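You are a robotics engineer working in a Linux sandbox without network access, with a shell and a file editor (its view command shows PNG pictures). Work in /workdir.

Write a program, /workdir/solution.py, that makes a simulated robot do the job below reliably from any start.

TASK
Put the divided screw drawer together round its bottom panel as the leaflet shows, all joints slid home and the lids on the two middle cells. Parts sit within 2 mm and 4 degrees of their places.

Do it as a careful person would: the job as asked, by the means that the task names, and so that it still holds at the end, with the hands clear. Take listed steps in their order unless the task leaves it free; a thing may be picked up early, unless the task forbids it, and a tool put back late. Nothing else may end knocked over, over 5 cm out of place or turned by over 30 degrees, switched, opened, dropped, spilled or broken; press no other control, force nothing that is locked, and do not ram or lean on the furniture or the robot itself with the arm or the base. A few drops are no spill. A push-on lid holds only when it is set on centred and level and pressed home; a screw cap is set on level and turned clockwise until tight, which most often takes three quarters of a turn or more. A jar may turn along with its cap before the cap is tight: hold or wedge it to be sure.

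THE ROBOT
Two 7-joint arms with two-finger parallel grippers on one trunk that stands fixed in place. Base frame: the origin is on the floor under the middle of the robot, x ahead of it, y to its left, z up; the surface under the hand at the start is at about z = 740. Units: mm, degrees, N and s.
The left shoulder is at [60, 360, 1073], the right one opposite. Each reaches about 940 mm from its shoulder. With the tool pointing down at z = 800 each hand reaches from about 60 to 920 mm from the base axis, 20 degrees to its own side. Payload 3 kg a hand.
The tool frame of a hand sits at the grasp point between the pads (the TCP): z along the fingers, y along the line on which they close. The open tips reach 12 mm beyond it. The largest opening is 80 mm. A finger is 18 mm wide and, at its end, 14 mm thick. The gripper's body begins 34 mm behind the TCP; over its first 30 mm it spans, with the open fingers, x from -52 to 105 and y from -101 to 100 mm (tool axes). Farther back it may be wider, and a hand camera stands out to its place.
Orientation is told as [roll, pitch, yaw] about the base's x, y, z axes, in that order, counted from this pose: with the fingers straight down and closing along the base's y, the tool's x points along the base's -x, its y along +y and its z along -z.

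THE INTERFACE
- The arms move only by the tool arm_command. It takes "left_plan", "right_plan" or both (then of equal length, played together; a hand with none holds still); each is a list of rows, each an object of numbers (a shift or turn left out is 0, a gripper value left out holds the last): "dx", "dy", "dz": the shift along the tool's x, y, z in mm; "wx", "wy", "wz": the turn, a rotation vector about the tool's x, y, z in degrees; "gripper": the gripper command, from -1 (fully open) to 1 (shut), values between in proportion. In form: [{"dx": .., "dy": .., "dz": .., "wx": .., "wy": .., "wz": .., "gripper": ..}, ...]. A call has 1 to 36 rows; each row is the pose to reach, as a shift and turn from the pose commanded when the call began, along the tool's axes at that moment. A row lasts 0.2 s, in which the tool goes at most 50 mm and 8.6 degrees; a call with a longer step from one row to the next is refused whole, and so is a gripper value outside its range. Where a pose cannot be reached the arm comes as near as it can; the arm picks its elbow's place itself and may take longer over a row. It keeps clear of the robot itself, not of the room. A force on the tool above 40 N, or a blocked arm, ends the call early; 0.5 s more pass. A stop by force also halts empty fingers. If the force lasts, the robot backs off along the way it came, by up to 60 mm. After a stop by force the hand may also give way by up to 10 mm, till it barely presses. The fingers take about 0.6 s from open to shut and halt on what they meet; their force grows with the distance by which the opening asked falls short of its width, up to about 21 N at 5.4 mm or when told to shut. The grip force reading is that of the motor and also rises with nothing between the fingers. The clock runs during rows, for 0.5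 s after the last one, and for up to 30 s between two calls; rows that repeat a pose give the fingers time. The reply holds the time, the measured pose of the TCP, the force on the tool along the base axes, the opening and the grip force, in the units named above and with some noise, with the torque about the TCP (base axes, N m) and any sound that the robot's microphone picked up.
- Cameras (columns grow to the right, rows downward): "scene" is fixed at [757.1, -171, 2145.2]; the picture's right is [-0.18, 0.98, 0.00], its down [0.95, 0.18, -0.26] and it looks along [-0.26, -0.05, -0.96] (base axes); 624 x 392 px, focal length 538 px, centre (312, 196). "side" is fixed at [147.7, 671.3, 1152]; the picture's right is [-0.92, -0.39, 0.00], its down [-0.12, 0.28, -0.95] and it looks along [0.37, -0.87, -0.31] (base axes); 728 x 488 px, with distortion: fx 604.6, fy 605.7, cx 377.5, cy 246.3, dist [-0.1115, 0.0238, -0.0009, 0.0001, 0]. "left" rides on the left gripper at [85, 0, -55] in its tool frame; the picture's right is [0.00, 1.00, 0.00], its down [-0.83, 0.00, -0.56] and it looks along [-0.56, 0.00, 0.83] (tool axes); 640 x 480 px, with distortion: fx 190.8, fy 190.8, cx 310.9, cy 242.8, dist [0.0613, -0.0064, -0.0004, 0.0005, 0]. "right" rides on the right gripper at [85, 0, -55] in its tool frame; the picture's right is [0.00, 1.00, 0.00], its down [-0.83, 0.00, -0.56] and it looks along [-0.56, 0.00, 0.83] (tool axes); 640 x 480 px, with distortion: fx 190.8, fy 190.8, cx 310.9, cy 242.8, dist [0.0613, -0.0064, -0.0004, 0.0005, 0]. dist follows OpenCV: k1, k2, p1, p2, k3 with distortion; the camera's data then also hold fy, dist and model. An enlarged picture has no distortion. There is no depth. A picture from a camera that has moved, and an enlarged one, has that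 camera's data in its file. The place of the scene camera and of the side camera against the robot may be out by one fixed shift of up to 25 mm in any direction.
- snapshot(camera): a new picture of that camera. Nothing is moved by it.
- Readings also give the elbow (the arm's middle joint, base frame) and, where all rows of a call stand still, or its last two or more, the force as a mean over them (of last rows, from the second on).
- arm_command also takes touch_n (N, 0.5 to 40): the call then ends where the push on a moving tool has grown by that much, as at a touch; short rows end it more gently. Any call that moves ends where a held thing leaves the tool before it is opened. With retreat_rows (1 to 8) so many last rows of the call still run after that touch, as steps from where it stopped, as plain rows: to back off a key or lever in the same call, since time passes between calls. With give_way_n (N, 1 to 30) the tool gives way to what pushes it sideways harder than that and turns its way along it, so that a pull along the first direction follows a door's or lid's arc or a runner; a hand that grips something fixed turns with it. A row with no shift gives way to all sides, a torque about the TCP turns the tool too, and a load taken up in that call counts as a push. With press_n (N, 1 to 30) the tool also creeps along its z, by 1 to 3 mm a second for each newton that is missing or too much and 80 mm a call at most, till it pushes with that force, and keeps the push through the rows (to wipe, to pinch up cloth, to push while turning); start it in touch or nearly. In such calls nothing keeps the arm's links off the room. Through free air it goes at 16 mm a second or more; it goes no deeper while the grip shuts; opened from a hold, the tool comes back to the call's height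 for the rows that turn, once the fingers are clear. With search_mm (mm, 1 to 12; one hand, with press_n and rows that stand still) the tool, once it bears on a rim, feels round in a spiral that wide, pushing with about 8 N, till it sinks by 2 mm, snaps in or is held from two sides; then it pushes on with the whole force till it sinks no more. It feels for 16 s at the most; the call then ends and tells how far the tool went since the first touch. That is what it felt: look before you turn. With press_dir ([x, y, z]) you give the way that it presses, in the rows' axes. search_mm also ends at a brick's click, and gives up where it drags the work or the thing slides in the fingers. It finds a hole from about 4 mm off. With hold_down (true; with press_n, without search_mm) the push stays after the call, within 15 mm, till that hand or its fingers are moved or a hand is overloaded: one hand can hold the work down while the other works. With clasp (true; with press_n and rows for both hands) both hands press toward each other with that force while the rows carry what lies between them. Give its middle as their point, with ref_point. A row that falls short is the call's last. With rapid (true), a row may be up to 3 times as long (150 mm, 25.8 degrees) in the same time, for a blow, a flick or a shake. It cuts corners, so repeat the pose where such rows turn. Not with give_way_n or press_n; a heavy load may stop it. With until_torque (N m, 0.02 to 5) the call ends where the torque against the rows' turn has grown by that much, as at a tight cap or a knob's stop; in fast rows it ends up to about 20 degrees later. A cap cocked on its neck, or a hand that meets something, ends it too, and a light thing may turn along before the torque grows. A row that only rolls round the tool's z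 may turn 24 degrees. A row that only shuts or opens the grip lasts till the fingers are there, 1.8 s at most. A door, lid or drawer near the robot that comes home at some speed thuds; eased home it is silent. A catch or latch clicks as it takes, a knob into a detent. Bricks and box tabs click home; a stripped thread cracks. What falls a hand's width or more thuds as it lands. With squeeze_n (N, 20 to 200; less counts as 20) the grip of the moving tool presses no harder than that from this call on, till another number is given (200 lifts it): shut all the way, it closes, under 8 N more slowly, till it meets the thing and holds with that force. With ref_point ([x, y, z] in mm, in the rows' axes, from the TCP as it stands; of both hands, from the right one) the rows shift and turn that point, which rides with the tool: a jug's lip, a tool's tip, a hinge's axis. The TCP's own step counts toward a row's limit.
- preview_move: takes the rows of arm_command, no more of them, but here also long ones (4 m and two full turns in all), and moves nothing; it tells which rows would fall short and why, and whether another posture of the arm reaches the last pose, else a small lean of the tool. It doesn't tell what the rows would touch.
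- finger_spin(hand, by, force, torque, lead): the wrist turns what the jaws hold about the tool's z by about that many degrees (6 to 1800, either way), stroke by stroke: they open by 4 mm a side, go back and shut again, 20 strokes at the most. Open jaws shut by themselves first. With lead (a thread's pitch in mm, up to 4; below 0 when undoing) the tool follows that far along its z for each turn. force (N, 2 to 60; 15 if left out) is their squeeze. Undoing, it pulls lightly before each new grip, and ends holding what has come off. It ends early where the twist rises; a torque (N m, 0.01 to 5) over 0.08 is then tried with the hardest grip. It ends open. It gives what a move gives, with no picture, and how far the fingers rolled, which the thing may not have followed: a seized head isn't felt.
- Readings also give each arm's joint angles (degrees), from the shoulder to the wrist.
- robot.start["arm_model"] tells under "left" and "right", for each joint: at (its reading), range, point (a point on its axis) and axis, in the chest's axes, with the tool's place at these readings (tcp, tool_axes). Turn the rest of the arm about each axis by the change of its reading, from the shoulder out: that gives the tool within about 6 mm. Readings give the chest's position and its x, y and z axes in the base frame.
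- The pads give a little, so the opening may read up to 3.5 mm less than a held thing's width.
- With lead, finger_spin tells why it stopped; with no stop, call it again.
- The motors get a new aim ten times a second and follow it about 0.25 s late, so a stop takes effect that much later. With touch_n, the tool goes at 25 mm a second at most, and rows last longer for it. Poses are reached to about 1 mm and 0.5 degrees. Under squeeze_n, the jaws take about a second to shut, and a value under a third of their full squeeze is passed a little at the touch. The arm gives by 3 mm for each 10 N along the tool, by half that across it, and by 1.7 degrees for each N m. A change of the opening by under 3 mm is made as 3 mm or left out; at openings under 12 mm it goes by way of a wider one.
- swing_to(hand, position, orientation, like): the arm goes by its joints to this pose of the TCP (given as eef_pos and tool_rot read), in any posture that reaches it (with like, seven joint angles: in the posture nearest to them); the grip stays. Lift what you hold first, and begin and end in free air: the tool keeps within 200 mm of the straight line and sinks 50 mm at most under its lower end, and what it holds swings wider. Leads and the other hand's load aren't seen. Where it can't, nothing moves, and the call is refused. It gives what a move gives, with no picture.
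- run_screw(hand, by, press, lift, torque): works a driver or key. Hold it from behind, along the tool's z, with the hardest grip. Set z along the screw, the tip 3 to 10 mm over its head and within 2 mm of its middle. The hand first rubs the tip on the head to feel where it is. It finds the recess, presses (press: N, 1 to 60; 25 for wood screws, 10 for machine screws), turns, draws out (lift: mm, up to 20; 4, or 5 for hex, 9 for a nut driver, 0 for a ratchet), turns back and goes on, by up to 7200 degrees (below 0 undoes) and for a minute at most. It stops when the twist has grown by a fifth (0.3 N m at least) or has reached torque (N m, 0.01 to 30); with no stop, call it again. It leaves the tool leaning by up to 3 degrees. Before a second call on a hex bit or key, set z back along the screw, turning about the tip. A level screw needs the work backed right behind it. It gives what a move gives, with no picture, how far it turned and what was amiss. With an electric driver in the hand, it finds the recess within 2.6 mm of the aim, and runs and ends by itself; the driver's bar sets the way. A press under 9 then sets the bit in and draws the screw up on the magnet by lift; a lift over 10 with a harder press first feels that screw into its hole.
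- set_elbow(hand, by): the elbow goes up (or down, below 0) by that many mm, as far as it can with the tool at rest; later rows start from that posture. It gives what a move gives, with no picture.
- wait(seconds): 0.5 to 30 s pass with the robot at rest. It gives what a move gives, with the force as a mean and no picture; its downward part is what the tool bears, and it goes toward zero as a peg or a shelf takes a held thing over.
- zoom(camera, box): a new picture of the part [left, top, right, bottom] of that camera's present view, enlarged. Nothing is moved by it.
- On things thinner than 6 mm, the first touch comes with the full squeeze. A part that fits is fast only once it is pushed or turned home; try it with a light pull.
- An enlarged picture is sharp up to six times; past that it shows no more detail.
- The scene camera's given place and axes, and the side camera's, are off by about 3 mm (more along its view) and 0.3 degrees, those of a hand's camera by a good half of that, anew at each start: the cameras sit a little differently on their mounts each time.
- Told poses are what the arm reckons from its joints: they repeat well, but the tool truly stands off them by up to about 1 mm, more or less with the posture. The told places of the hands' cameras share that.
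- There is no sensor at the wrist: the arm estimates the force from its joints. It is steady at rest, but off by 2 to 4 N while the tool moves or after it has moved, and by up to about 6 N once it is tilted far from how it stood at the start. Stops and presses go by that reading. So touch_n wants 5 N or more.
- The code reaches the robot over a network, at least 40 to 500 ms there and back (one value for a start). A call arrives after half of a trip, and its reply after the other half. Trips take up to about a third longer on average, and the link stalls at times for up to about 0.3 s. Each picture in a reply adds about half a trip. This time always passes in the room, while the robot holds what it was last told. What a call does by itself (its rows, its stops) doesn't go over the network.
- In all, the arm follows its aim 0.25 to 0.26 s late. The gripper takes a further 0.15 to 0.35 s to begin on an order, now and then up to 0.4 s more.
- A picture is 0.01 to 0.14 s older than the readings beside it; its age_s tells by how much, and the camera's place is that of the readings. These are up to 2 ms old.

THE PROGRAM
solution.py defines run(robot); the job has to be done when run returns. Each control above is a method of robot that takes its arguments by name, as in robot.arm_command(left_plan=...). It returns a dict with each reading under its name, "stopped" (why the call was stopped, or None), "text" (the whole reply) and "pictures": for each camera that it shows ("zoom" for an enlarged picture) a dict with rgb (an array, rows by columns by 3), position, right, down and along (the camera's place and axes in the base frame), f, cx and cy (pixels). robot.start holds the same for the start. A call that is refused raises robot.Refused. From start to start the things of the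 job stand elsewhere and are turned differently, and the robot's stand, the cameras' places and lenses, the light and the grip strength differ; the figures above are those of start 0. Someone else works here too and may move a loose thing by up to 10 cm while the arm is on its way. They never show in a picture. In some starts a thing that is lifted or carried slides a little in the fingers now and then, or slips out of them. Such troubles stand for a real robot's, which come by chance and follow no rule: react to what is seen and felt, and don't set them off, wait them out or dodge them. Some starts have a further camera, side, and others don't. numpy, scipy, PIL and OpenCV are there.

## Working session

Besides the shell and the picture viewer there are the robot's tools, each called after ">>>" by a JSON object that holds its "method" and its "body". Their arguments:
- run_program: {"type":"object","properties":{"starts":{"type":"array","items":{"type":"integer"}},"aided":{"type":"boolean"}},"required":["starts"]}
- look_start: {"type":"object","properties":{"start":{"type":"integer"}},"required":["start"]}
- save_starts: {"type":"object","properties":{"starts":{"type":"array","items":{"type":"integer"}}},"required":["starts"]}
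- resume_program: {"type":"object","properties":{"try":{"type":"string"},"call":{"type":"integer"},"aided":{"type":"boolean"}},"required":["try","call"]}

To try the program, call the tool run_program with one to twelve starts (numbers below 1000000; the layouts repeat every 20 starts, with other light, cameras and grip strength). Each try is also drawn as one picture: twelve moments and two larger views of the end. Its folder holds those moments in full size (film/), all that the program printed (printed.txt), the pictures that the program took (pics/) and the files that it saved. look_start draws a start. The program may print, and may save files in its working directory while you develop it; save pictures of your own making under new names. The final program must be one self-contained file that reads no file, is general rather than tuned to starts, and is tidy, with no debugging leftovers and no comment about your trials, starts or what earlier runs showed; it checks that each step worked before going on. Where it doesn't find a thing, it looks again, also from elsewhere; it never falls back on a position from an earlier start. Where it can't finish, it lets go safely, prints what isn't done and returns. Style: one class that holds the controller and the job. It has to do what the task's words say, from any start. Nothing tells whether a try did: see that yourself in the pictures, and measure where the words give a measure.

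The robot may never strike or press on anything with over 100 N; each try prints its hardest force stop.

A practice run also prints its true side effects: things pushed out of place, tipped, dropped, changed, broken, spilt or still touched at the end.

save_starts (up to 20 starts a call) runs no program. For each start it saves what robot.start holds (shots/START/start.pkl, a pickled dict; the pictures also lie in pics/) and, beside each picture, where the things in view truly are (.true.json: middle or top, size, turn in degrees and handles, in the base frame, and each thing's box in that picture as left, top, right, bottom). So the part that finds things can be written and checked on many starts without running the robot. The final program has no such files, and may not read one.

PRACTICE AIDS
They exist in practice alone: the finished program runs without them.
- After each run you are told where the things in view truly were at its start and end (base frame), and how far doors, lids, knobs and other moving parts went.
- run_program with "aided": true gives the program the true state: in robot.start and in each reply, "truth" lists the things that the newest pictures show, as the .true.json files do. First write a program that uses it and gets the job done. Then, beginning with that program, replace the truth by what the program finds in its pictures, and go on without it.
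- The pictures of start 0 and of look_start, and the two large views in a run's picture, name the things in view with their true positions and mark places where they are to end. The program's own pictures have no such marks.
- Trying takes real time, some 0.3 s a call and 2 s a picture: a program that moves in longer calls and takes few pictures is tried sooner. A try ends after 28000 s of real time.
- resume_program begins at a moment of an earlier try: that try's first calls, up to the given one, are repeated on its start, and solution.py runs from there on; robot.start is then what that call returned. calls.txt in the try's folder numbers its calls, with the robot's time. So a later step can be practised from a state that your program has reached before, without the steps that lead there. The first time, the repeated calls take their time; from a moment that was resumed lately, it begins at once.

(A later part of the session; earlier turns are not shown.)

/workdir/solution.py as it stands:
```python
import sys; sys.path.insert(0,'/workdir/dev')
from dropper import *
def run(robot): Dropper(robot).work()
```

```bash
cd /workdir && cat dev/src/b_vision.py
```

```text
# ---------------------------------------------------------------- pictures

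def make_view(picture, hand, tool, gap):
    told = np.eye(4)
    told[:3, :3] = Rotation.from_matrix(np.array([picture[k] for k in ("right", "down", "along")]).T).as_matrix()
    told[:3, 3] = picture["position"]
    image = cv2.GaussianBlur(np.asarray(picture["rgb"], np.float32), (0, 0), 0.8)
    return Record(image=image, told=told, camera=told, hand=hand, tool=tool, gap=gap, f=picture["f"],
                  centre=np.array([picture["cx"], picture["cy"]]) - 0.5, dist=picture.get("dist"))


def project(view, points):
    """Pixel places of points; those behind the camera land far outside the picture."""
    q = apply(inv(view.camera), points)
    x = np.clip(q[..., :2] / np.maximum(q[..., 2:], 1e-3), -2.5, 2.5)
    if view.dist is not None:
        r2 = np.minimum((x * x).sum(-1, keepdims=True), 5.0)
        x = x * (1 + view.dist[0] * r2 + view.dist[1] * r2 * r2)
    return np.where(q[..., 2:] > 1, x * view.f + view.centre, -1e4)


def hidden(eye, points, solids):
    """Which points lie behind one of the boxes."""
    out = np.zeros(len(points), bool)
    for T, (lo, hi) in solids:
        back = inv(T)
        start = apply(back, eye)
        ray = apply(back, points) - start + 1e-9
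        a, b = (lo + 0.4 - start) / ray, (hi - 0.4 - start) / ray
        enter, leave = np.minimum(a, b).max(1), np.maximum(a, b).min(1)
        out |= (enter < leave) & (enter < 1) & (leave > 0)
    return out


def in_sight(view, points, solids=(), border=3):
    uv = project(view, points)
    seen = ((uv > border) & (uv < np.array(view.image.shape[1::-1]) - 1 - border)).all(1)
    seen[seen] = ~hidden(view.camera[:3, 3], points[seen], list(solids) + hand_outline(view.tool, view.gap))
    return seen


def sample(view, uv):
    uv = uv.astype(np.float32)
    return cv2.remap(view.image, uv[..., 0], uv[..., 1], cv2.INTER_CUBIC, borderMode=cv2.BORDER_REPLICATE)


def is_mat(rgb):
    """From 0 to 1: how much a colour is the green of the mat."""
    return np.clip((np.log((rgb[..., 1] + 4) / (np.maximum(rgb[..., 0], 0) + 4)) - 0.12) / 0.14, 0, 1)


# ---------------------------------------------------------------- fitting shapes to the edges in pictures

def trace(views, things, others, reach, top_only):
    """Looks across the things' visible edges, `reach` mm to both sides, for steps in colour."""
    solids = solids_of(list(things) + list(others))
    slots = np.arange(-20, 21)
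    found = []
    for (number, view), (owner, t) in product(enumerate(views), enumerate(things)):
        eye, R = view.camera[:3, 3], t.T[:3, :3]
        points, along = apply(t.T, t.shape.points), t.shape.along @ R.T
        n1, n2, ray = t.shape.n1 @ R.T, t.shape.n2 @ R.T, unit(eye - points)
        f1, f2 = (n1 * ray).sum(1), (n2 * ray).sum(1)
        top = ((n1[:, 2] > 0.6) & (f1 > 0)) | ((n2[:, 2] > 0.6) & (f2 > 0))
        keep = top if top_only else top | (np.maximum(f1, f2) > 0.02)
        across = unit(np.cross(along, ray))
        middle = unit(n1 + n2)
        rim = across * np.sign((across * middle).sum(1, keepdims=True))
        points = points + ROUNDING * np.where((f1 * f2 < 0)[:, None], rim, middle)
        for side in (-1.0, 1.0):
            keep[keep] = in_sight(view, (points + side * across + 3 * ray)[keep], solids, 5)
        keep[keep] = in_sight(view, points[keep], solids, 5)
        if not keep.any():
            continue
        points, along, across = points[keep], along[keep], across[keep]
        uv = project(view, points)
        way, slide = project(view, points + across) - uv, project(view, points + along) - uv
        pixel = 1 / np.linalg.norm(way, axis=1)
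        step = np.maximum(pixel, reach / 19)
        line = uv[:, None] + (way * step[:, None])[:, None] * slots[:, None]
        profile = sum(sample(view, line + k * unit(slide)[:, None]) for k in (-1.2, 0, 1.2)) / 3
        slope = np.sqrt((np.diff(profile, axis=1) ** 2).mean(2))
        a, b, c = slope[:, :-2], slope[:, 1:-1], slope[:, 2:]
        peak = (b > a) & (b >= c)
        offset = (slots[1:-2] + 0.5 + np.where(peak, (a - c) / (2 * (a - 2 * b + c) - 1e-6), 0)) * step[:, None]
        excess = np.maximum(b - 1.2 - 0.12 * b.max(1, keepdims=True), 0)
        aloft = (f1 * f2 < 0)[keep] & (points[:, 2] > TABLE + 30)
        weight = np.where(aloft, 1.0, np.where(top[keep], 0.7, 0.2)) * np.minimum(np.linalg.norm(slide, axis=1), 1)
        found.append((points, across, pixel, step, offset, peak * excess / (excess + 6), weight,
                      np.hypot(0.7 * step, t.shape.blur), np.full(len(points), number), np.full(len(points), owner)))
    if not found:
        return None
    names = "points", "across", "pixel", "step", "offset", "strength", "weight", "width", "view", "owner"
    return Record(**{name: np.concatenate(column) for name, column in zip(names, zip(*found))})


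def leverage(edges, frame):
    """How far each edge point moves across its edge for a small step of the frame."""
    across = edges.across @ frame[:3, :3]
    return np.c_[across, np.radians(np.cross(apply(inv(frame), edges.points), across))]


def rarity(J, most):
    """More weight for the few edge points that tell of a direction of which the others tell nothing."""
    return np.clip((np.abs(J) / (np.abs(J).mean(0) + 1e-6)).max(1), 1, most)


def best_shift(edges, J, window):
    """Tries all steps within the window and gives the one that puts the most edges on steps in colour."""
    grain = np.median(edges.step)
    axes = [np.linspace(-w, w, 2 * int(min(12, np.ceil(w * np.abs(j).max() / grain))) + 1) for w, j in zip(window, J.T)]
    steps = np.array(list(product(*axes)))
    blurred = cv2.GaussianBlur(edges.strength, (7, 1), 1.1)
    weight = edges.weight * rarity(J[:, np.array(window) > 0], 3)
    pick = np.arange(0, len(J), len(J) // 1500 + 1)
    slot = np.rint(steps @ (J[pick] / edges.step[pick, None]).T + 18.5).astype(int)
    return steps[np.argmax(blurred[pick, np.clip(slot, 0, 37)] @ weight[pick])]


def settle(edges, J, sigma, step, done, gates):
    """Robust least squares for the step; `done` is the way already gone from the prior, whose spread is sigma."""
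    prior = 1 / np.maximum(np.array(sigma, float), 1e-5) ** 2
    noise = 15 * (0.1 ** 2 + (0.25 * edges.pixel) ** 2)
    for gate in gates:
        pull = edges.strength * np.exp(-0.5 * ((edges.offset - (J @ step)[:, None]) / edges.width[:, None] / gate) ** 2)
        total = pull.sum(1)
        trust = total / (total + 0.06)
        weight = edges.weight * trust / noise
        info = (J.T * weight) @ J + np.diag(prior)
        step = np.linalg.solve(info, (J.T * weight) @ ((pull * edges.offset).sum(1) / (total + 1e-9)) - prior * done)
    return Record(step=step, trust=trust, support=np.average(trust, weights=edges.weight + 1e-9), seen=edges.weight.sum(),
                  merit=np.average(trust, weights=edges.weight * rarity(J[:, :2], 5) + 1e-9))


def fit(views, things, others=(), sigma=(20, 20, 0, 0, 0, 10), window=(0,) * 6, frame=None, top_only=True):
    """The rigid motion of the things, searched within the window along the frame's axes, that fits the pictures.

    The result holds the motion (in the base frame), the share of the edges that the pictures support and how
    much edge was in sight. The things themselves are left where they are.
    """
    frame = things[0].T if frame is None else frame
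    done, result = np.zeros(6), None
    size = max(np.linalg.norm(apply(inv(frame) @ t.T, t.shape.corners), axis=1).max() for t in things)
    for first in (True, False, False):
        here = frame @ to_pose(done)
        moved = [thing(t.kind, here @ inv(frame) @ t.T) for t in things]
        search = first and any(window)
        reach = np.linalg.norm(window[:3]) + np.radians(max(window[3:])) * size if search else 2.0
        edges = trace(views, moved, others, reach, top_only and not search)
        if edges is None or len(edges.points) < 12:
            return Record(motion=np.eye(4), step=np.zeros(6), support=0.0, merit=0.0, seen=0.0)
        J = leverage(edges, here)
        start = best_shift(edges, J, window) if search else np.zeros(6)
        result = settle(edges, J, sigma, start, done, (2.5, 2, 1.5, 1.2, 1, 1) if first else (1.5, 1.2, 1, 1))
        done = to_step(to_pose(done) @ to_pose(result.step))
    result.step, result.motion = done, frame @ to_pose(done) @ inv(frame)
    return result


def fit_from(starts, views, kind, others, worth=lambda result: result.merit, **options):
    """The best of the fits of one thing that begin at each of several poses."""
    results = [fit(views, [thing(kind, T)], others, **options) for T in starts]
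    for result, T in zip(results, starts):
        result.T = result.motion @ T
    return max(results, key=worth)


def fit_together(views, things, others, sigmas, lenses, lens_sigma, reach):
    """Moves each thing by itself, and corrects the cameras, till all pictures agree. Pictures with the same number
    in `lenses` share one correction. Gives the share of each thing's edges that the pictures support."""
    starts = [t.T for t in things], [view.camera for view in views]
    sigma = np.array(list(sigmas) + [lens_sigma] * (max(lenses) + 1), float)
    done = np.zeros_like(sigma)
    for reach, gates in ((reach, np.linspace(reach, 2, 5)), (3, (2.5, 2, 1.5, 1)), (2, (1.5, 1, 1))):
        edges = trace(views, things, others, reach, True)
        if edges is None:
            return np.zeros(len(things))
        J = np.zeros((len(edges.points), *done.shape))
        for number, t in enumerate(things):
            J[edges.owner == number, number] = leverage(edges, t.T)[edges.owner == number]
        for number, (view, lens) in enumerate(zip(views, lenses)):
            J[edges.view == number, len(things) + lens] = -leverage(edges, view.camera)[edges.view == number]
        result = settle(edges, J.reshape(len(J), -1), sigma.ravel(), np.zeros(done.size), done.ravel(), gates)
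        done += result.step.reshape(done.shape)
        for t, T, step in zip(things, starts[0], done):
            t.T = T @ to_pose(step)
        for view, T, lens in zip(views, starts[1], lenses):
            view.camera = T @ to_pose(done[len(things) + lens])
    totals = [np.bincount(edges.owner, weight, len(things)) for weight in (edges.weight * result.trust, edges.weight)]
    return totals[0] / (totals[1] + 1)


# ---------------------------------------------------------------- searching the table

CELL = 2.0
MAP_ORIGIN = np.array([60.0, -1000.0])
MAP_SHAPE = (560, 860)
MAP_POINTS = MAP_ORIGIN + CELL * np.dstack(np.indices(MAP_SHAPE))


def plan_view(views, z, solids=()):
    """The pictures laid flat at height z: where mat shows, what is seen at all, and the direction of edges."""
    grid = np.dstack([MAP_POINTS, np.full(MAP_SHAPE, z)])
    mat, count, field = (np.zeros(MAP_SHAPE, kind) for kind in (np.float32, np.float32, np.complex64))
    for view in views:
        coarse = grid[::4, ::4]
        seen = in_sight(view, coarse.reshape(-1, 3), solids).reshape(coarse.shape[:2])
        seen &= unit(view.camera[:3, 3] - coarse)[..., 2] > 0.45
        seen = cv2.erode(seen.astype(np.uint8), np.ones((3, 3))).repeat(4, 0).repeat(4, 1)
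        flat = sample(view, project(view, grid))
        slope = (cv2.Sobel(flat, -1, 0, 1) + 1j * cv2.Sobel(flat, -1, 1, 0)) / 8
        turn = (slope ** 2).mean(2)
        field += seen * turn / (np.abs(turn) + 25)
        mat = np.maximum(mat, seen * is_mat(flat))
        count += seen
    field /= np.maximum(count, 1)
    field = np.dstack([cv2.GaussianBlur(f, (0, 0), 1.1) for f in (field.real.copy(), field.imag.copy())])
    return Record(mat=mat, seen=count > 0, field=field)


def map_cells(points):
    cells = np.rint((np.asarray(points)[..., :2] - MAP_ORIGIN) / CELL).astype(int)
    return tuple(np.moveaxis(np.clip(cells, 0, np.array(MAP_SHAPE) - 1), -1, 0))


def top_face(t, count):
    """Points round the thing's upper face, and their outward directions."""
    lo, hi = t.shape.solids[0]
    up = np.argmax(np.abs(t.T[2, :3]))
    points, normals = [], []
    for axis, end in product((k for k in range(3) if k != up), (0, 1)):
        run = 3 - up - axis
        n = int(np.clip((hi[run] - lo[run]) / 20, 1, count))
        for s in (np.arange(n) + 0.5) / n:
            q = np.zeros(3)
            q[[up, axis, run]] = (hi if t.T[2, up] > 0 else lo)[up], (lo, hi)[end][axis], lo[run] + s * (hi - lo)[run]
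            points.append(q)
            normals.append(np.eye(3)[axis] * (2 * end - 1))
    return apply(t.T, points), np.array(normals) @ t.T[:3, :3].T


def scan(plans, things, allowed, yaws, count, on_mat=True):
    """The likeliest places on the table for a group of things given at the origin; plans(z) is a plan view."""
    points, normals = (np.concatenate(c) for c in zip(*(top_face(t, 5) for t in things)))
    ring = points + 9 * normals
    ring = ring[~hidden_from_above(ring, things)]
    rows, columns = np.nonzero(allowed[80:-80, 80:-80])
    if not len(rows):
        return []
    lo, hi = np.array([rows.min(), columns.min()]) + 80, np.array([rows.max(), columns.max()]) + 81

    def cut(layer, point):
        i, j = np.clip(np.rint(point[:2] / CELL).astype(int), -80, 80)
        return layer[lo[0] + i:hi[0] + i:2, lo[1] + j:hi[1] + j:2]

    scores = []
    for yaw in yaws:
        turn, score = pose(yaw=yaw), 0
        for p, n in zip(apply(turn, points), apply(turn, normals)):
            plan = plans(round(p[2]))
            field = cut(plan.field, p)
            score = score + (1.5 * (field[..., 0] * (n[0] ** 2 - n[1] ** 2) + field[..., 1] * (2 * n[0] * n[1]))
                             - cut(plan.mat, p - 3 * n)) / len(points)
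        for p in apply(turn, ring) if on_mat else ():
            score += cut(plans(round(points[:, 2].min())).mat, p) / len(ring)
        scores.append(np.where(cut(allowed, np.zeros(2)), score, -9))
    scores, found = np.array(scores), []
    for _ in range(count):
        k, i, j = np.unravel_index(np.argmax(scores), scores.shape)
        found.append((scores[k, i, j], pose(*(MAP_ORIGIN + CELL * (lo + 2 * np.array([i, j]))), 0, yaws[k])))
        scores[np.abs(wrap(np.array(yaws) - yaws[k])) < 20, max(i - 4, 0):i + 5, max(j - 4, 0):j + 5] = -9
    return found


def hidden_from_above(points, things, margin=4.0):
    out = np.zeros(len(points), bool)
    for t in things:
        local = apply(inv(t.T), np.c_[points[:, :2], np.full(len(points), t.T[2, 3])])
        out |= (np.abs(local) < t.shape.half + margin).all(1)
    return out


def footprint(corners):
    cover = np.zeros(MAP_SHAPE, np.uint8)
    return cv2.fillConvexPoly(cover, cv2.convexHull(np.column_stack(map_cells(corners)[::-1]).astype(np.int32)), 1) > 0


def widened(layer, margin):
    size = 2 * round(margin / CELL) + 1
    return cv2.dilate(layer, cv2.getStructuringElement(cv2.MORPH_ELLIPSE, (size, size)))


def height_map(ground, things, margin=4.0):
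    """The height of the ground with the things on it, each made wider by the margin."""
    heights = ground.copy()
    for T, solid in solids_of(things):
        corners = apply(T, list(product(*solid.T)))
        heights = np.maximum(heights, footprint(corners) * np.float32(corners[:, 2].max()))
    return widened(heights, margin)


def above(heights, points, clearance=0.5):
    return (points[..., 2] > heights[map_cells(points)] + clearance).all(-1)


def narrowed(mask, margin):
    return widened((~mask).astype(np.uint8), margin) == 0


def largest(mask):
    _, labels, stats, _ = cv2.connectedComponentsWithStats(mask.astype(np.uint8))
    return labels == 1 + np.argmax(np.r_[stats[1:, cv2.CC_STAT_AREA], 0])


def mat_of(plan):
    """The whole mat, with what stands on it."""
    green = largest(widened(narrowed(plan.mat > 0.5, 6).astype(np.uint8), 6) > 0)
    return footprint(MAP_POINTS[green]) if green.any() else green


def ground_of(views, things, mat):
    """The height of the table. The large thing on it that is no part is the leaflet, which leans back."""
    plan = plan_view(views, TABLE, solids_of(things))
    core = largest(narrowed(mat & plan.seen & (plan.mat < 0.5), 30))
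    behind = np.maximum.accumulate(widened(core.astype(np.uint8), 30), axis=0)
    return (TABLE + 2.2 * CELL * np.cumsum(behind, axis=0)).astype(np.float32)


# ---------------------------------------------------------------- searching for a fallen part

def strange_edges(view, things):
    """The direction of a picture's edges, as a doubled angle; faint where the things account for them."""
    turn = (((cv2.Sobel(view.image, -1, 1, 0) + 1j * cv2.Sobel(view.image, -1, 0, 1)) / 8) ** 2).mean(2)
    known = np.zeros(turn.shape, np.uint8)
    edges = trace([view], things, (), 2.0, False)
    if edges:
        known[tuple(np.rint(project(view, edges.points)).astype(int).T[::-1])] = 1
    field = turn / (np.abs(turn) + 4) * (1 - 0.75 * cv2.dilate(known, np.ones((5, 5))))
    return cv2.GaussianBlur(field.real, (0, 0), 1.2) + 1j * cv2.GaussianBlur(field.imag, (0, 0), 1.2)


def evidence(view, starts, ends):
    """How much of each line in space, from -1 to 1, runs along strange edges in the picture."""
    a, b = (project(view, points) @ (1, 1j) for points in (starts, ends))
    uv = a[..., None] + (b - a)[..., None] * np.linspace(0.04, 0.96, 12)
    height, width = view.strange.shape
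    inside = (uv.real > 0) & (uv.real < width - 1) & (uv.imag > 0) & (uv.imag < height - 1)
    uv = np.rint(uv * inside)
    field = (view.strange[uv.imag.astype(int), uv.real.astype(int)] * inside).mean(-1)
    return -(field * np.exp(-2j * np.angle(b - a))).real


def sight_lines(view):
    """The rays to both ends of the longest straight strange edges in an enlarged picture."""
    found = cv2.createLineSegmentDetector(quant=0.8).detect(np.clip(view.image[..., 0], 0, 255).astype(np.uint8))[0]
    ends = np.zeros((0, 2, 2)) if found is None else found.reshape(-1, 2, 2)
    rays = np.dstack([(ends - view.centre) / view.f, np.ones(ends.shape[:2])]) @ view.camera[:3, :3].T
    merit = evidence(view, *(view.camera[:3, 3] + 300 * rays).transpose(1, 0, 2))
    return rays[np.argsort(-(merit - 0.2) * np.linalg.norm(ends[:, 0] - ends[:, 1], axis=1))[:60]]


def strange_lines(views, longest, count):
    """The straight edges in space that the pictures agree on best, as pairs of ends."""
    rays, lines = [sight_lines(view) for view in views], []
    for i, j in permutations(range(len(views)), 2):
        eye, planes = views[i].camera[:3, 3], np.cross(rays[j][:, 0], rays[j][:, 1])
        depths = planes @ (views[j].camera[:3, 3] - eye) / (rays[i] @ planes.T + 1e-9)
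        lines.append((eye + depths.transpose(0, 2, 1)[..., None] * rays[i][:, None]).reshape(-1, 2, 3))
    lines = np.concatenate(lines)
    lengths = np.linalg.norm(lines[:, 0] - lines[:, 1], axis=1)
    likely = (np.abs(lines[..., 2] - TABLE - 75) < 79).all(1) & (lengths > 25) & (lengths < longest + 8)
    lines, lengths = lines[likely], lengths[likely]
    scores = np.sort([evidence(view, lines[:, 0], lines[:, 1]) for view in views], axis=0)[-3:].min(0) * lengths ** 0.5
    best = []
    while len(best) < count and len(lines):
        best.append(lines[np.argmax(scores)])
        apart = np.linalg.norm(np.cross(lines - best[-1][0], unit(best[-1][1] - best[-1][0])), axis=2).max(1) > 6
        lines, scores = lines[apart], scores[apart]
    return best


def box_evidence(views, poses, half, axes=(0, 1, 2)):
    """For a box at each of the poses: the length of its edges along these axes that the pictures support."""
    total = 0
    for axis, signs in product(axes, product((-1, 1), repeat=2)):
        middle, way = np.insert(signs, axis, 0) * half, np.eye(3)[axis] * half
        starts, ends = (poses[:, :3, :3] @ (middle + s * way) + poses[:, :3, 3] for s in (-1, 1))
        for view in views:
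            eyes = np.einsum("nji,nj->ni", poses[:, :3, :3], view.camera[:3, 3] - poses[:, :3, 3])
            facing = ((eyes - middle) * np.sign(middle)).max(1) > 0
            total = total + facing * 2 * half[axis] * (evidence(view, starts, ends) - 0.15)
    return total / len(views)


def poses_along(line, views, shape):
    """The likeliest poses, with their evidence, of a part that has one of its long or its end edges on the line."""
    lo, hi = shape.solids[0]
    length, way = np.linalg.norm(line[1] - line[0]), unit(line[1] - line[0])
    frame = pose(*line.mean(0), np.degrees(np.arctan2(way[1], way[0])), -np.degrees(np.arcsin(way[2])))
    for endwise in range(1 + (length < hi[2] - lo[2] + 8)):
        half = ((hi - lo) / 2)[::1 - 2 * endwise]
        rolled = frame @ rollings() @ pose(0, *half[1:])
        lowest = rolled[:, 2, 3] - np.abs(rolled[:, 2, 1:3]) @ half[1:]
        scores = box_evidence(views, rolled, np.r_[length / 2, half[1:]], [0, 2][:1 + endwise]) - 999 * (lowest < TABLE - 4)
        play = max(half[0] - length / 2, 0) + 8
        for _ in range(3):
            k = np.argmax(scores)
            scores[max(k - 4, 0):k + 5] = -np.inf
            slid = rolled[k] @ np.array([pose(x) for x in np.arange(-play, play, 2)])
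            totals = box_evidence(views, slid, half)
            yield totals.max(), slid[totals.argmax()] @ pose(pitch=90 * endwise) @ pose(*-(lo + hi) / 2)


@cache
def rollings():
    return np.array([pose(yaw=flip) @ pose(roll=roll) for flip in (0, 180) for roll in range(0, 360, 2)])


def sunk(part, things):
    """The share of the part that lies in the table or in other things."""
    lo, hi = part.shape.solids[0]
    points = apply(part.T, lo + (hi - lo) * np.array(list(product(np.linspace(0.1, 0.9, 5), repeat=3))))
    inside = points[:, 2] < TABLE
    for T, (lo, hi) in solids_of(things):
        inside |= ((apply(inv(T), points) > lo) & (apply(inv(T), points) < hi)).all(1)
    return inside.mean()


def find_fallen(views, part, things):
    """The pose in which the pictures show the part among the things; None if they do not. A board is taken to have
    rolled in its fall, but not to have swapped its ends."""
    for view in views:
        view.strange = strange_edges(view, things)
    lines = strange_lines(views, 2 * part.shape.half[0], 32)
    guesses = sorted((guess for line in lines for guess in poses_along(line, views, part.shape)), key=lambda g: -g[0])
    middle, tried, results = pose(*part.shape.solids[0].mean(0)), [], []

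    def worth(result):
        return result.seen * (result.support - 0.5) * (sunk(thing(part.kind, result.T), things) < 0.45)

    for T in [part.T] + [T for _, T in guesses]:
        corners = apply(T, part.shape.corners)
        if (len(results) == 9 or sunk(thing(part.kind, T), things) > 0.45
                or any(np.linalg.norm(corners[:, None] - other, axis=2).min(1).max() < 7 for other in tried)):
            continue
        flips = [T @ middle @ pose(yaw=180 * (T[:3, 0] @ part.T[:3, 0] < 0), roll=roll) @ inv(middle) for roll in (0, 180)]
        results.append(fit_from(flips, views, part.kind, things, worth,
                                sigma=(5, 5, 5, 5, 3, 3), window=(4, 3, 3, 0, 0, 0), top_only=False))
        tried += [corners, apply(results[-1].T, part.shape.corners)]
    best = max(results, key=worth, default=None)
    return best.T if best and best.support > 0.62 and worth(best) > 200 else None
```

```bash
cd /workdir && cat dev/harness.py dev/dropper.py dev/devrun.py dev/notes.sh dev/build.sh dev/ed.py dev/t25.py dev/t26.py
```

```text
import sys,pickle,time; sys.path.insert(0,'/workdir/dev')
from dbg import *
class Spy:
    def __init__(s,robot,job): s._r=robot; s._j=job; s.start=robot.start; s.Refused=robot.Refused; s.n=0
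    def __getattr__(s,name):
        f=getattr(s._r,name)
        def call(**k):
            r=f(**k); s.n+=1; j=s._j
            if r.get('truth'): j.truth=r['truth']
            if 'left_eef_pos' in r:
                h='left' if 'left_plan' in k else 'right' if 'right_plan' in k else k.get('hand','right')
                j.out('   #%d %s %s t%.0f'%(s.n,name[:5],h[0],r['clock']),r[h+'_eef_pos'],r[h+'_tool_rot'],'F',r[h+'_contact_force'],'T',r[h+'_ft_torque'],'g',r[h+'_finger_gap'],{a:b for a,b in k.items() if 'plan' not in a and a!='hand'} or '',(r['stopped'] or '')[:100],r.get('heard',''),'' if r['text'].startswith(('clock','stopped')) else r['text'].split('clock')[0][:300])
                j.last=r
            return r
        return call
class Dev(DrawerJob):
    def __init__(s,robot):
        s.f=open('log.txt','w'); s.truth=robot.start.get('truth'); s.nv=0
        if not all(h in robot.start.get('pictures',{}) for h in SHOULDER):
            robot.start['pictures']={h:robot.snapshot(camera=h)['pictures'][h] for h in SHOULDER}
        DrawerJob.__init__(s,Spy(robot,s))
    def out(s,*a): print(*a,file=s.f,flush=True)
    def log(s,*a):
        w=[]
        for x in a:
            if isinstance(x,Record) and hasattr(x,'support'): w.append('sup %.2f m%.2f n%d step %s'%(x.support,x.merit,x.seen,x.step))
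            elif isinstance(x,np.ndarray) and x.shape==(4,4): w.append(fmt(x))
            elif isinstance(x,float): w.append('%.2f'%x)
            else: w.append(x)
        s.out(*w)
    def look(s,hand,points=None):
        v=DrawerJob.look(s,hand,points); n=s.robot.n
        d=dict(vars(v)); d['image']=None
        pickle.dump((d,[(t.kind,t.T) for t in s.things],s.truth,None if not s.held else (s.held.hand,s.held.part.kind,s.held.grip)),open('v%03d.pkl'%n,'wb'))
        s.out('   #%d view %s f%.0f'%(n,hand,v.f))
        return v

def restore(j,run,n,names):
    """state of an earlier try at view n"""
    for k in [k for k in view_numbers(run) if k<=n]:
        d,things,tr,held=pickle.load(open(f'{run}/v{k:03d}.pkl','rb'))
        j.mount[d['hand']]=inv(d['told'])@d['camera']
    j.things=[thing(k,T) for k,T in things]; P=[t for t in j.things if t.kind=='panel'][0]; j.built={'panel':P}
    for st in STEPS[:names]:
        j.built[st.name]=min([t for t in j.things if t.kind==st.kind],key=lambda t:np.linalg.norm((t.T-P.T@st.place)[:3,3]))
from harness import *
import random
class Dropper(Dev):
    """opens the fingers at chosen moments of the job"""
    def __init__(s,robot,count=4,only=None,modes=('lift','lift','carry')):
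        Dev.__init__(s,robot); s.rng=random.Random(int(abs(robot.start['left_eef_pos'][0])*977+abs(robot.start['right_eef_pos'][1])*131)+SEED)
        s.plan={n:s.rng.choice(modes) for n in s.rng.sample(only or [st.name for st in STEPS],count)}; s.armed=None; s.out('NOTE plan',s.plan)
    def insert(s,step):
        s.armed=s.plan.pop(step.name,None); s.z0=s.aim[s.held.hand][2,3]-24
        return Dev.insert(s,step)
    def play(s,hand,poses,opening=None,**o):
        if s.armed and s.held and hand==s.held.hand:
            k=None
            if s.armed=='lift':
                z=s.z0+s.rng.uniform(70,95); k=next((i for i,T in enumerate(poses) if T[2,3]>z),None)
            if k is None and np.linalg.norm((poses[-1]-s.aim[hand])[:2,3])>30: k=s.rng.randrange(len(poses)) if s.armed!='above' else len(poses)-1
            if k is not None:
                s.armed=None; part=s.held.part; k=min(k,30); poses=(list(poses)+[poses[-1]]*3)[:k+3]
                rows=s.rows(hand,poses); rows[hand+'_plan'][max(k-1,0)]['gripper']=float(1-(THICKNESS[part.kind]+5)/40)
                s.read(s.robot.arm_command(**rows)); s.follow(hand,poses[-1],0.1); s.held=None
                Dev.grip(s,hand,0); s.strays.append(part); s.out('NOTE DROP',part.kind,fmt(part.T))
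                raise Trouble('the part slipped out of the fingers')
        return Dev.play(s,hand,poses,opening,**o)
    def hunt(s,part):
        try: Dev.hunt(s,part)
        finally:
            tr=[t for t in s.truth or [] if KIND.get(t['name'])==part.kind]
            if tr:
                t=min(tr,key=lambda t:np.linalg.norm(t['centre']-part.T[:3,3])); s.out('NOTE truth err',(part.T[:3,3]-t['centre']).round(),'tilt',t.get('tilt'))
SEED=0
import sys; sys.path.insert(0,'/workdir/dev')
from harness import *
def run(robot): Dev(robot).work()
#!/bin/bash
grep -E "^(=====|TROUBLE|NOTE)" $1/log.txt | sed -E 's/NOTE //; s/ +/ /g; s/([0-9])\.[0-9]+/\1/g; s/-0\b/0/g; s/\. / /g' | awk '/^=====/{printf "\n%s:",$0;next}{printf " %s;",$0}' | sed -E 's/===== //; s/the part slipped out of the fingers/slip/g' | grep -v ":$"; echo
#!/bin/bash
cat /workdir/dev/src/*.py > /workdir/dev/job.py
class Ed:
    def __init__(s,f): s.f='/workdir/dev/'+f; s.s=open(s.f).read()
    def sub(s,a,b):
        assert a in s.s,a; s.s=s.s.replace(a,b,1); s.w()
    def between(s,a,b,new):
        i=s.s.index(a); j=s.s.index(b,i) if b else len(s.s); s.s=s.s[:i]+new+s.s[j:]; s.w()
    def w(s): open(s.f,'w').write(s.s)
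A,B,C,D=[Ed('src/'+n) for n in ('a_geometry.py','b_vision.py','c_plan.py','d_job.py')]
from t20 import *
import time,os
def states():
    if os.path.exists('drops.pkl'): return pickle.load(open('drops.pkl','rb'))
    out=[]
    for s in (40,41,44,45,46,48):
      run='../runs/025_start%d'%s
      for i,(kind,ns,p) in enumerate(drops(run)):
        vs=[load_view(run,n) for n in ns]; th=vs[0].things
        prev=load_view(run,max(n for n in view_numbers(run) if n<ns[0]))
        part=[t for t in prev.things if t.kind==kind and not any(np.allclose(t.T,o.T) for o in th)][0]
        for t in th:
            if np.linalg.norm(t.T[:2,3]-p[:2])<260:
                r=fit(vs,[t],without(th,[t]),window=(5,5,0,0,0,2))
                if r.support>.6: t.T=r.motion@t.T
        T=find_fallen(vs,part,th); print(s,i,kind,T is not None)
        if T is not None: out.append((s,i,kind,T,[(t.kind,t.T) for t in th]))
    pickle.dump(out,open('drops.pkl','wb')); return out
def desc(o):
    g=inv(o.grip.T); return '%s w%d x%d %s lean%d c%d%s'%(o.hand[0],o.grip.width,g[0,3],'usual' if o.grip.usual else 'up' if o.grip.upright else 'HO',tilt_of(o.tools[0]@DOWN),o.cost,''.join(' B:'+b.kind for b in o.blockers))+' op%d'%o.opening
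if __name__=='__main__':
  ground=np.full(MAP_SHAPE,TABLE,np.float32)
  for s,i,kind,T,th in states():
    th=[thing(*t) for t in th]; part=thing(kind,T); t0=time.time()
    fixed=[t for t in th if t.kind in('panel','stand4','stand5')]; loose=without(th,fixed)
    os_=with_hands(rescues(part,fixed,loose,[]),ground); t1=time.time()-t0
    ho=''
    if os_ and not os_[0].grip.upright:
        o=os_[0]; hs=handovers(o.hand,kind,o.grip.T,o.grip.width)
        ho=' -> %d'%len(hs)+(' x%d usual%d'%(inv(hs[0].grip.T)[0,3],hs[0].grip.usual)+''.join(' %d/%d'%(tilt_of(T@DOWN),wrist_turn(h,T)) for h,T in hs[0].tools.items()) if hs else '')
    sh=with_hands(shoves(part,th,ground>0),ground)
    print(s,i,kind,'tilt%d z%d'%(tilt_of(T),T[2,3]),len(os_),desc(os_[0]) if os_ else '',ho,'| sh',len(sh),'%.1f %.1f'%(t1,time.time()-t0))
from t25 import *
ground=np.full(MAP_SHAPE,TABLE,np.float32)
def show(tag,part,th,built=()):
    t0=time.time()
    loose=[t for t in without(th,built) if t.kind in THICKNESS and carries(t,t.T,height_map(ground,without(th,[t])+[part]))]; fixed=without(th,loose)
    os_=with_hands(rescues(part,fixed,loose,[]),ground); sh=[]
    if not os_ or os_[0].cost>250: sh=with_hands(shoves(part,fixed,loose,ground>0),ground)
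    else: return
    print(tag,part.kind,'tilt%d z%d'%(tilt_of(part.T),part.T[2,3]),desc(os_[0]) if os_ else 'none','| sh',*( ['c%d'%sh[0].cost,'op',sh[0].opening,'lean %d'%tilt_of(sh[0].tools[0]@DOWN),(inv(part.T)[:3,:3]@(sh[0].tools[1]-sh[0].tools[0])[:3,3]).round()] if sh else ['none']),'%.1fs'%(time.time()-t0))
if __name__=='__main__':
  for s,i,kind,T,th in states(): show((s,i),thing(kind,T),[thing(*t) for t in th])
  for r in ('028_start47','028_start49'):
    v=load_view('../runs/'+r,view_numbers('../runs/'+r)[-1]); p=max([t for t in v.things],key=lambda t:tilt_of(t.T))
    show(r,p,without(v.things,[p]),[t for t in v.things if t.kind=='front'])
```

```bash
cd /workdir && for d in runs/0*; do n=$(grep -c "left the tool" $d/log.txt 2>/dev/null); c=$(grep -c "=====" $d/log.txt 2>/dev/null); echo -n "$(basename $d):$c/$n "; done; echo; grep -h -B1 "left the tool" runs/0*/log.txt | cut -c1-230 | head -40
```

```text
002_start0:/ 003_start0:/ 004_start0:/ 005_start0:/ 006_start0:/ 007_start0:/ 007_start1:/ 007_start2:/ 008_start0:/ 009_start20:/ 009_start21:/ 009_start22:/ 009_start23:/ 009_start24:/ 009_start25:/ 009_start26:/ 009_start27:/ 009_start28:/ 009_start29:/ 009_start30:/ 009_start31:/ 010_start18:0/0 010_start5:0/0 010_start7:0/0 011_start18:7/0 011_start5:2/0 011_start7:3/0 012_start9:0/0 013_start18:8/0 013_start5:7/0 013_start7:8/0 013_start9:0/0 014_start5:0/0 015_start15:0/0 016_start15:0/1 017_start18:1/0 017_start19:1/0 017_start5:1/0 017_start7:1/0 018_start18:6/0 018_start5:10/0 019_start5:2/0 020_start13:0/0 021_start13:0/0 021_start3:0/0 022_start4:0/0 023_start16:0/0 024_start10:13/0 024_start2:12/0 024_start20:11/0 024_start23:8/1 024_start25:11/0 024_start26:14/0 025_start40:0/0 025_start41:0/0 025_start44:0/0 025_start45:0/0 025_start46:0/0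 025_start48:0/0 026_start52:/ 026_start54:/ 027_start43:11/0 027_start50:11/0 027_start52:11/0 028_start47:15/0 028_start49:15/0 029_start47:15/0 029_start49:15/0 
miss [ 0.33 -0.13  0.4  -0.2   0.    0.  ]
   #52 arm_c r t119 [603.2, -226.9, 753.5] [0.2, 0.2, 52.8] F [-0.9, -2.6, -0.2] T [-0.1, -0.04, -0.1] g 0.0 {'squeeze_n': 20} stopped in row 1 (right hand): the held thing left the tool; the commanded pose is now the measured   
--
miss [-0.09  0.21  0.31  0.01  0.17 -0.09]
   #107 arm_c r t267 [720.2, 67.0, 900.0] [0.1, 0.2, 84.9] F [0.4, 0.1, 1.5] T [0.12, 0.16, -0.09] g 0.0  stopped in row 5 (right hand): the held thing left the tool; the commanded pose is now the measured   
```

```bash
cd /workdir && for r in runs/029_*; do echo $r; dev/notes.sh $r | cut -c1-1500; done; cat dev/t6.py dev/t20.py dev/dbg.py dev/mock.py | head -150
```

```text
runs/029_start47
 plan {'short divider 1': 'lift', 'left side': 'lift', 'back': 'lift', 'lid 2': 'lift'};
left side: DROP side (641 249 888 | y110 p0 r0); TROUBLE slip; hunt side (619 240 785 | y110 p0 r-52); truth err [1 1 0.] tilt 52;
left side: cost 106; take left 12 (10 0 26 | y0 p0 r180) usual 7 52; depth [ 0 0 0 ]; TROUBLE the fingers did not close on the part; hunt side (665 257 784 | y110 p0 r-52); truth err [ 1 1 0.] tilt 52;
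left side: cost 133; take left 12 (35 0 26 | y0 p0 r180) usual 7 52; depth [ 0 0 0 ]; TROUBLE the fingers did not close on the part; hunt side (709 268 784 | y108 p0 r-52); truth err [ 1 1 0.] tilt 52;
left side: cost 182; take left 12 (-32 0 26 | y0 p0 r180) 7 52; depth [ 0 0 0]; TROUBLE the fingers did not close on the part; hunt side (715 271 783 | y110 p0 r-3); truth err [ 1 1 0.] tilt 4;
left side: cost 38; take left 12 (10 0 26 | y0 p0 r180) usual 3 28; depth [ 0 1 -11]; TROUBLE the fingers met something on their way down; hunt side (750 283 785 | y110 p0 r-52); truth err [0 1 0.] tilt 52;
left side: cost 190; take left 12 (64 0 26 | y0 p0 r180) 7 52; depth [0 0 0]; TROUBLE the arm does not reach that far;
right side: TROUBLE the part is not where it was;
right side: TROUBLE the part is not where it was;
right side: TROUBLE the part is not where it was;
right side: TROUBLE the part is not where it was;
right side: TROUBLE the part is not where it was;
right side: TROUBLE the part is not where it was;
right side: TROUBLE the part is not where it was;
right side: TROUBLE the part is not where it was;

runs/029_start49
 plan {'lid 2': 'carry', 'short divider 2': 'lift', 'short divider 3': 'lift', 'left side': 'lift'};
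left side: DROP side (691 162 888 | y106 p0 r0); TROUBLE slip; hunt side (669 155 784 | y105 p0 r-52); truth err [ 1 0 -1.] tilt 52;
left side: cost 115; take left 12 (10 0 26 | y0 p0 r180) usual 7 52; depth [ 0 0 0]; TROUBLE the fingers did not close on the part; hunt side (677 157 783 | y105 p0 r-3); truth err [ 0 0 -1.] tilt 4;
left side: cost -14; take left 12 (35 0 26 | y0 p0 r180) usual 3 28; depth [ 0 1 -10]; TROUBLE the fingers met something on their way down; hunt side (712 167 784 | y105 p0 r-51); truth err [ 1 0 -1.] tilt 52;
left side: cost 177; take left 12 (-32 0 26 | y0 p0 r180) 6 52; depth [0 0 0]; TROUBLE the arm does not reach that far; hunt side (720 169 782 | y110 p0 r-3); truth err [ 1 1 -1.] tilt 4;
left side: cost 43; take left 12 (10 0 26 | y0 p0 r180) usual 3 28; depth [ 0 0 -11]; TROUBLE the fingers met something on their way down; hunt side (754 182 784 | y110 p0 r-52); truth err [ 1 0 -1.] tilt 52;
left side: cost 194; take left 12 (64 0 26 | y0 p0 r180) 7 52; depth [0 0 0]; TROUBLE the fingers did not close on the part; hunt side (793 182 783 | y101 p0 r-52); truth err [ 1 0 -1.] tilt 52;
left side: cost 202; take left 12 (-64 0 26 | y0 p0 r180) 7 52; depth [0 0 0]; TROUBLE the fingers did not close on the part; hunt side None; hunt side (777 183 783 | y109 p0 r-4); truth err [ 1 1 -1.] tilt 4;
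left side: cost 65; take left 12 (35 0 26 | y0 p0 r180) usual 4 28; depth [ 0 1 -11]; TROUBLE the fingers met something on their way down; hunt side (812 194 784 | y109 p0 r-51); truth err [ 1 0 -1.] tilt 52;
left side: cost 258; take left 12 (10 0 26 | y0 p0 r180) usual 6 52; depth [0 0 0 ]; TROUBLE the fingers did not close on the part; hunt side (853 207 781 | y109 p0 r-54); truth err [ 1 -1 -3.] tilt 52;
left side: cost 290; take left 12 (64 0 26 | y0 p0 r180) 9 52; depth [0 0 0]; TROUBLE the part is not where it was; TROUBLE not found: side; hunt side (687 360 745 | y18 p0 r-89); truth err [ 1 0 0.] tilt 90;
left side: cost 174; take left 72 (-64 -6 0 | y-180 p0 r90) 0 80; depth [0 0 0]; hand over (35 0 26 | y0 p0 r180) (506 29 980 | y25 p15 r135) (433 -29 1019 | y-155 p-15 r135);
right side: TROUBLE no hand can move the side;
right side: TROUBLE no hand can move the side;
right side: TROUBLE no hand can move the side;

from dbg import *
run=sys.argv[1]; ns=[int(a) for a in sys.argv[2:]]
ims=[]
for n in ns:
    v=load_view(run,n)
    ths=v.things
    near=[t for t in ths if np.linalg.norm(t.T[:2,3]-v.tool[:2,3])<200]
    if v.held:
        for t in near:
            if t.kind==v.held[1] and np.linalg.norm(t.T[:3,3]-(v.tool@v.held[2])[:3,3])<60: t.T=v.tool@v.held[2]
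    im=overlay(v,[] if '-' in __import__('os').environ.get('O','') else near,k=1.5 if 0 else 2,top_only=False)
    cv2.putText(im,str(n),(10,40),0,1.3,(0,255,255),2)
    ims.append(im)
sheet(ims,2,'/workdir/pics/a.png',900)
from dbg import *
import re
def drops(run):
    L=open(run+'/log.txt').read().split('\n'); last=[]; out=[]
    for l in L:
        m=re.match(r'   #(\d+) view',l)
        if m: last=(last+[int(m[1])])[-4:]
        if l.startswith('DROP'): out.append((l.split()[1],tuple(last),np.array(re.search(r'\[(.*)\]',l)[1].split(),float)))
    return out
def crop(v,p,r=150,things=(),k=2):
    im=overlay(v,list(things),v.things,k=k,top_only=False); u,w=(project(v,np.array(p,float))*k).astype(int); R=int(r*k*v.f/np.linalg.norm(v.camera[:3,3]-p))
    im=cv2.copyMakeBorder(im,2*R,2*R,2*R,2*R,0); return im[w+2*R-R*3//4:w+2*R+R*3//4,u+R:u+3*R]
if __name__=='__main__':
    ims=[]
    for a in sys.argv[1:]:
        s,i,j,x,y,z,r=[int(q) for q in a.split(',')]
        run='../runs/025_start%d'%s; kind,ns,p=drops(run)[i]
        ims.append(crop(load_view(run,ns[j]),(x,y,z),r))
    sheet(ims,3,'/workdir/pics/a.png',620)
import numpy as np, cv2, pickle, json, sys
sys.path.insert(0,'/workdir/dev')
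import job as J
from job import *
KIND={'drawer bottom panel':'panel','walnut drawer front':'front','drawer back':'back','dovetailed drawer side':'side','short divider':'short','long divider':'long','walnut cell lid':'lid','four-slot stand':'stand4','five-slot stand':'stand5'}
def truth_things(tr):
    return [thing(KIND[t['name']],pose(*t['centre'],t['yaw'])) for t in tr if t['name'] in KIND]
def tool_of(r,h):
    a=r[h+'_tool_rot']; return pose(*r[h+'_eef_pos'],a[2],a[1],a[0])@DOWN
def start_views(s):
    st=pickle.load(open(f'/workdir/shots/{s}/start.pkl','rb'))
    return [make_view(st['pictures'][h],h,tool_of(st,h),80) for h in ('left','right')]
def overlay(view,things,others=(),k=2,top_only=True,gamma=.7,crop=None):
    im=(255*(np.clip(view.image,0,255)/255)**gamma).astype(np.uint8)
    im=cv2.resize(im,None,fx=k,fy=k,interpolation=cv2.INTER_CUBIC)[...,::-1].copy()
    e=trace([view],things,others,2,top_only) if things else None
    if e is not None:
        w=e.width; t=(e.strength*np.exp(-.5*(e.offset/w[:,None])**2)).sum(1)
        for (u,v),g in zip((project(view,e.points)+.5)*k,t):
            cv2.circle(im,(int(u*16-8),int(v*16-8)),8,(255,255,0) if g>.08 else (0,0,255),-1,cv2.LINE_AA,4)
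    return im
def sheet(ims,cols,out,w=None):
    if w: ims=[cv2.resize(i,(w,w*i.shape[0]//i.shape[1]),interpolation=cv2.INTER_AREA) for i in ims]
    H=max(i.shape[0] for i in ims); W=max(i.shape[1] for i in ims)
    S=np.zeros((H*((len(ims)+cols-1)//cols),W*cols,3),np.uint8)
    for n,i in enumerate(ims): S[n//cols*H:n//cols*H+i.shape[0],n%cols*W:n%cols*W+i.shape[1]]=i if i.ndim==3 else i[...,None]
    cv2.imwrite(out,S)
def fmt(T): return '(%.2f %.2f %.2f | y%.2f p%.2f r%.2f)'%(*T[:3,3],*Rotation.from_matrix(T[:3,:3]).as_euler('xyz',degrees=True)[::-1])
np.set_printoptions(precision=2,suppress=True,linewidth=200)
import glob
def load_view(run,n):
    from PIL import Image
    d,things,tr,held=pickle.load(open(f'{run}/v{n:03d}.pkl','rb'))
    f=[f for f,m in pic_index(run) if np.allclose(m['position'],d['told'][:3,3],atol=1e-3) and abs(m['f']-d['f'])<1e-3 and abs(m['cy']-.5-d['centre'][1])<1e-3 and int(f.split('/')[-1].split('_')[0])>=n][0]
    v=Record(**d); v.image=cv2.GaussianBlur(np.asarray(Image.open(f).convert('RGB'),np.float32),(0,0),.8)
    v.things=[thing(k,T) for k,T in things]; v.truth=tr; v.held=held; v.n=n
    return v
def view_numbers(run): return sorted(int(f.split('/v')[-1][:-4]) for f in glob.glob(f'{run}/v*.pkl'))

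import functools
@functools.lru_cache(None)
def pic_index(run): return [(f,json.load(open(f[:-3]+'json'))) for f in sorted(glob.glob(f'{run}/pics/*.png'),key=lambda f:int(f.split('/')[-1].split('_')[0]))]
"""kinematic stand-in for flow tests (no physics)"""
from dbg import *
from layouts import truth
NAME={v:k for k,v in KIND.items()}
COL={'panel':(215,195,150),'front':(95,60,45),'long':(120,70,50),'lid':(90,55,40),'stand4':(130,90,55),'stand5':(130,90,55)}
def ribs(x,cuts,y,z):
    e=[-x]+[c+k*w/2 for c,w in sorted(cuts) for k in (-1,1)]+[x]
    return [np.array([(a,y[0],z[0]),(b,y[1],z[1])],float) for a,b in zip(e[::2],e[1::2])]
so=[(-109,9),(109,9)]; da=[(x,6.8) for x in (-53,0,53)]; two=[(-26.5,6.8),(26.5,6.8)]; Z=(-35.9,35.9); Y=(-2.88,2.88)
DRAW={'front':ribs(127,[],(-7.9,.7),Z)+ribs(127,so,(.7,4.6),Z)+ribs(127,so+da,(4.6,7.9),Z),'side':ribs(76,[],(-5.9,2.6),Z)+ribs(76,two,(2.6,5.9),Z)+ribs(83,[],(-4,4),(-27,33)),
 'short':ribs(79.3,[],Y,(-23,0))+ribs(79.3,two,Y,(0,22.9)),'long':ribs(105.8,[],Y,(0,22.9))+ribs(105.8,da,Y,(-23,0))}
DRAW['back']=DRAW['front']
class Refused(Exception): pass
class Mock:
    Refused=Refused
    def __init__(s,layout,drops=None):
        tr=truth(layout); s.W=truth_things(tr); s.rng=np.random.default_rng(layout); s.drops=drops or {}; s.picks=0
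        for k in RACKS:
            st=[t for t in s.W if t.kind==k]
            if not st:
                b=[t for t in s.W if t.kind=='front'][0]; st=[thing(k,levelled(b.T@pose(0,-29),752))]; s.W+=st
            G=[thing(t.kind,levelled(st[0].T,0)@t.T) for t in rack(k)]
            s.W=[t for t in s.W if t.kind not in [g.kind for g in G]]+G
        for t in s.W:
            if t.kind=='lid': t.T[2,3]=752.5
        s.extra=[(pose(*t['centre'][:2],740,t['yaw']+90)@pose(-96,0,0,0,27),np.array([(0,-210,0),(3,210,297.)])) for t in tr if 'leaflet' in t['name']]
        st=pickle.load(open(f'/workdir/shots/{layout}/start.pkl','rb')); s.lens=st['pictures']
        s.cmd={h:tool_of(st,h) for h in SHOULDER}; s.tool=dict(s.cmd); s.gap={h:80. for h in SHOULDER}; s.held={}; s.t=0; s.warned=set()
        s.start=s.reply(); s.start['pictures']={h:s.picture(h) for h in SHOULDER}
    def warn(s,*a):
        if a[:3] not in s.warned: s.warned.add(a[:3]); print('MOCK',int(s.t),*a)
    def reply(s,stop=None):
        r=dict(stopped=stop,text='clock',clock=s.t,truth=[dict(name=NAME[t.kind],centre=t.T[:3,3].round(),yaw=round(yaw_of(t.T))) for t in s.W])
        for h,T in s.tool.items():
            r.update({h+'_eef_pos':list(T[:3,3].round(1)),h+'_tool_rot':list(Rotation.from_matrix((T@DOWN)[:3,:3]).as_euler('xyz',degrees=True).round(1)),h+'_finger_gap':s.gap[h],h+'_contact_force':[0,0,0],h+'_ft_torque':[0,0,0],h+'_joint angles':[0]*7})
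        return r
    def ok(s,h,T): return 262<stretch(h,T)<803 and abs(wrist_turn(h,T))<164
    def preview_move(s,**k):
        h='left' if 'left_plan' in k else 'right'; assert len(k[h+'_plan'])<=36
        return {h+' hand would fall short':None if all(s.ok(h,s.cmd[h]@to_pose([r.get(a,0) for a in ('dx','dy','dz','wx','wy','wz')])) for r in k[h+'_plan']) else 'row'}
    def floor(s,t):
        low=apply(t.T,t.shape.corners)[:,2].min(); P=[u for u in s.W if u.kind=='panel'][0]; z=740
        if (np.abs(apply(inv(P.T),t.T[:3,3])[:2])<(100,70)).all(): z=785 if t.kind=='lid' and low>780 else 746
        elif any(u.kind in RACKS and (np.abs(apply(inv(u.T),t.T[:3,3]))<u.shape.half+(0,0,60)).all() for u in s.W): z=748
        return low-z
    def arm_command(s,touch_n=None,**k):
        stop=None
        for h in SHOULDER:
            rows=k.get(h+'_plan')
            if not rows: continue
            assert 1<=len(rows)<=36; C=s.cmd[h]; poses=[C@to_pose([r.get(a,0) for a in ('dx','dy','dz','wx','wy','wz')]) for r in rows]
            for a,b in zip([C]+poses,poses):
                d=to_step(inv(a)@b)
                if np.linalg.norm(d[:3])>50 or np.linalg.norm(d[3:])>8.6: raise Refused('row too long %s'%d)
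            for r,T in zip(rows,poses):
                s.t+=.2
                if 'gripper' in r: s.fingers(h,40*(1-r['gripper']))
                if not s.ok(h,T): s.warn('reach',h,int(s.t/5),int(stretch(h,T)),int(wrist_turn(h,T)))
                old=s.cmd[h]; s.cmd[h]=T
                if h in s.held:
                    t,g=s.held[h]; t.T=T@g; f=s.floor(t)
                    if f<-1 and len(s.held)==1 and tilt_of(t.T)<10:
                        t.T=raised(t.T,-f); s.cmd[h]=raised(T,-f)
                        if touch_n: stop="touch; commanded pose now lies on the row's line"; break
                        if f<-3: s.warn('pressed',h,t.kind,f)
                    if s.picks in s.drops and T[2,3]>900:
                        t.T=s.drops.pop(s.picks)(s,t); del s.held[h]; s.gap[h]=0; stop='the held thing left the tool'; break
                pts=apply(T,hand_points(s.gap[h]))
                for t in s.W:
                    if any(t is u for u,_ in s.held.values()): continue
                    q=apply(inv(t.T),pts)
                    if any(((q>lo+.5)&(q<hi-.5)).all(1).any() for lo,hi in t.shape.solids):
                        if t.kind=='panel' and abs(T[2,3]-old[2,3])<.5: t.T=levelled(T@inv(old)@t.T,743)
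                        elif touch_n: stop="touch; commanded pose now lies on the row's line"
                        else: s.warn('hit',h,t.kind,T[:3,3])
```

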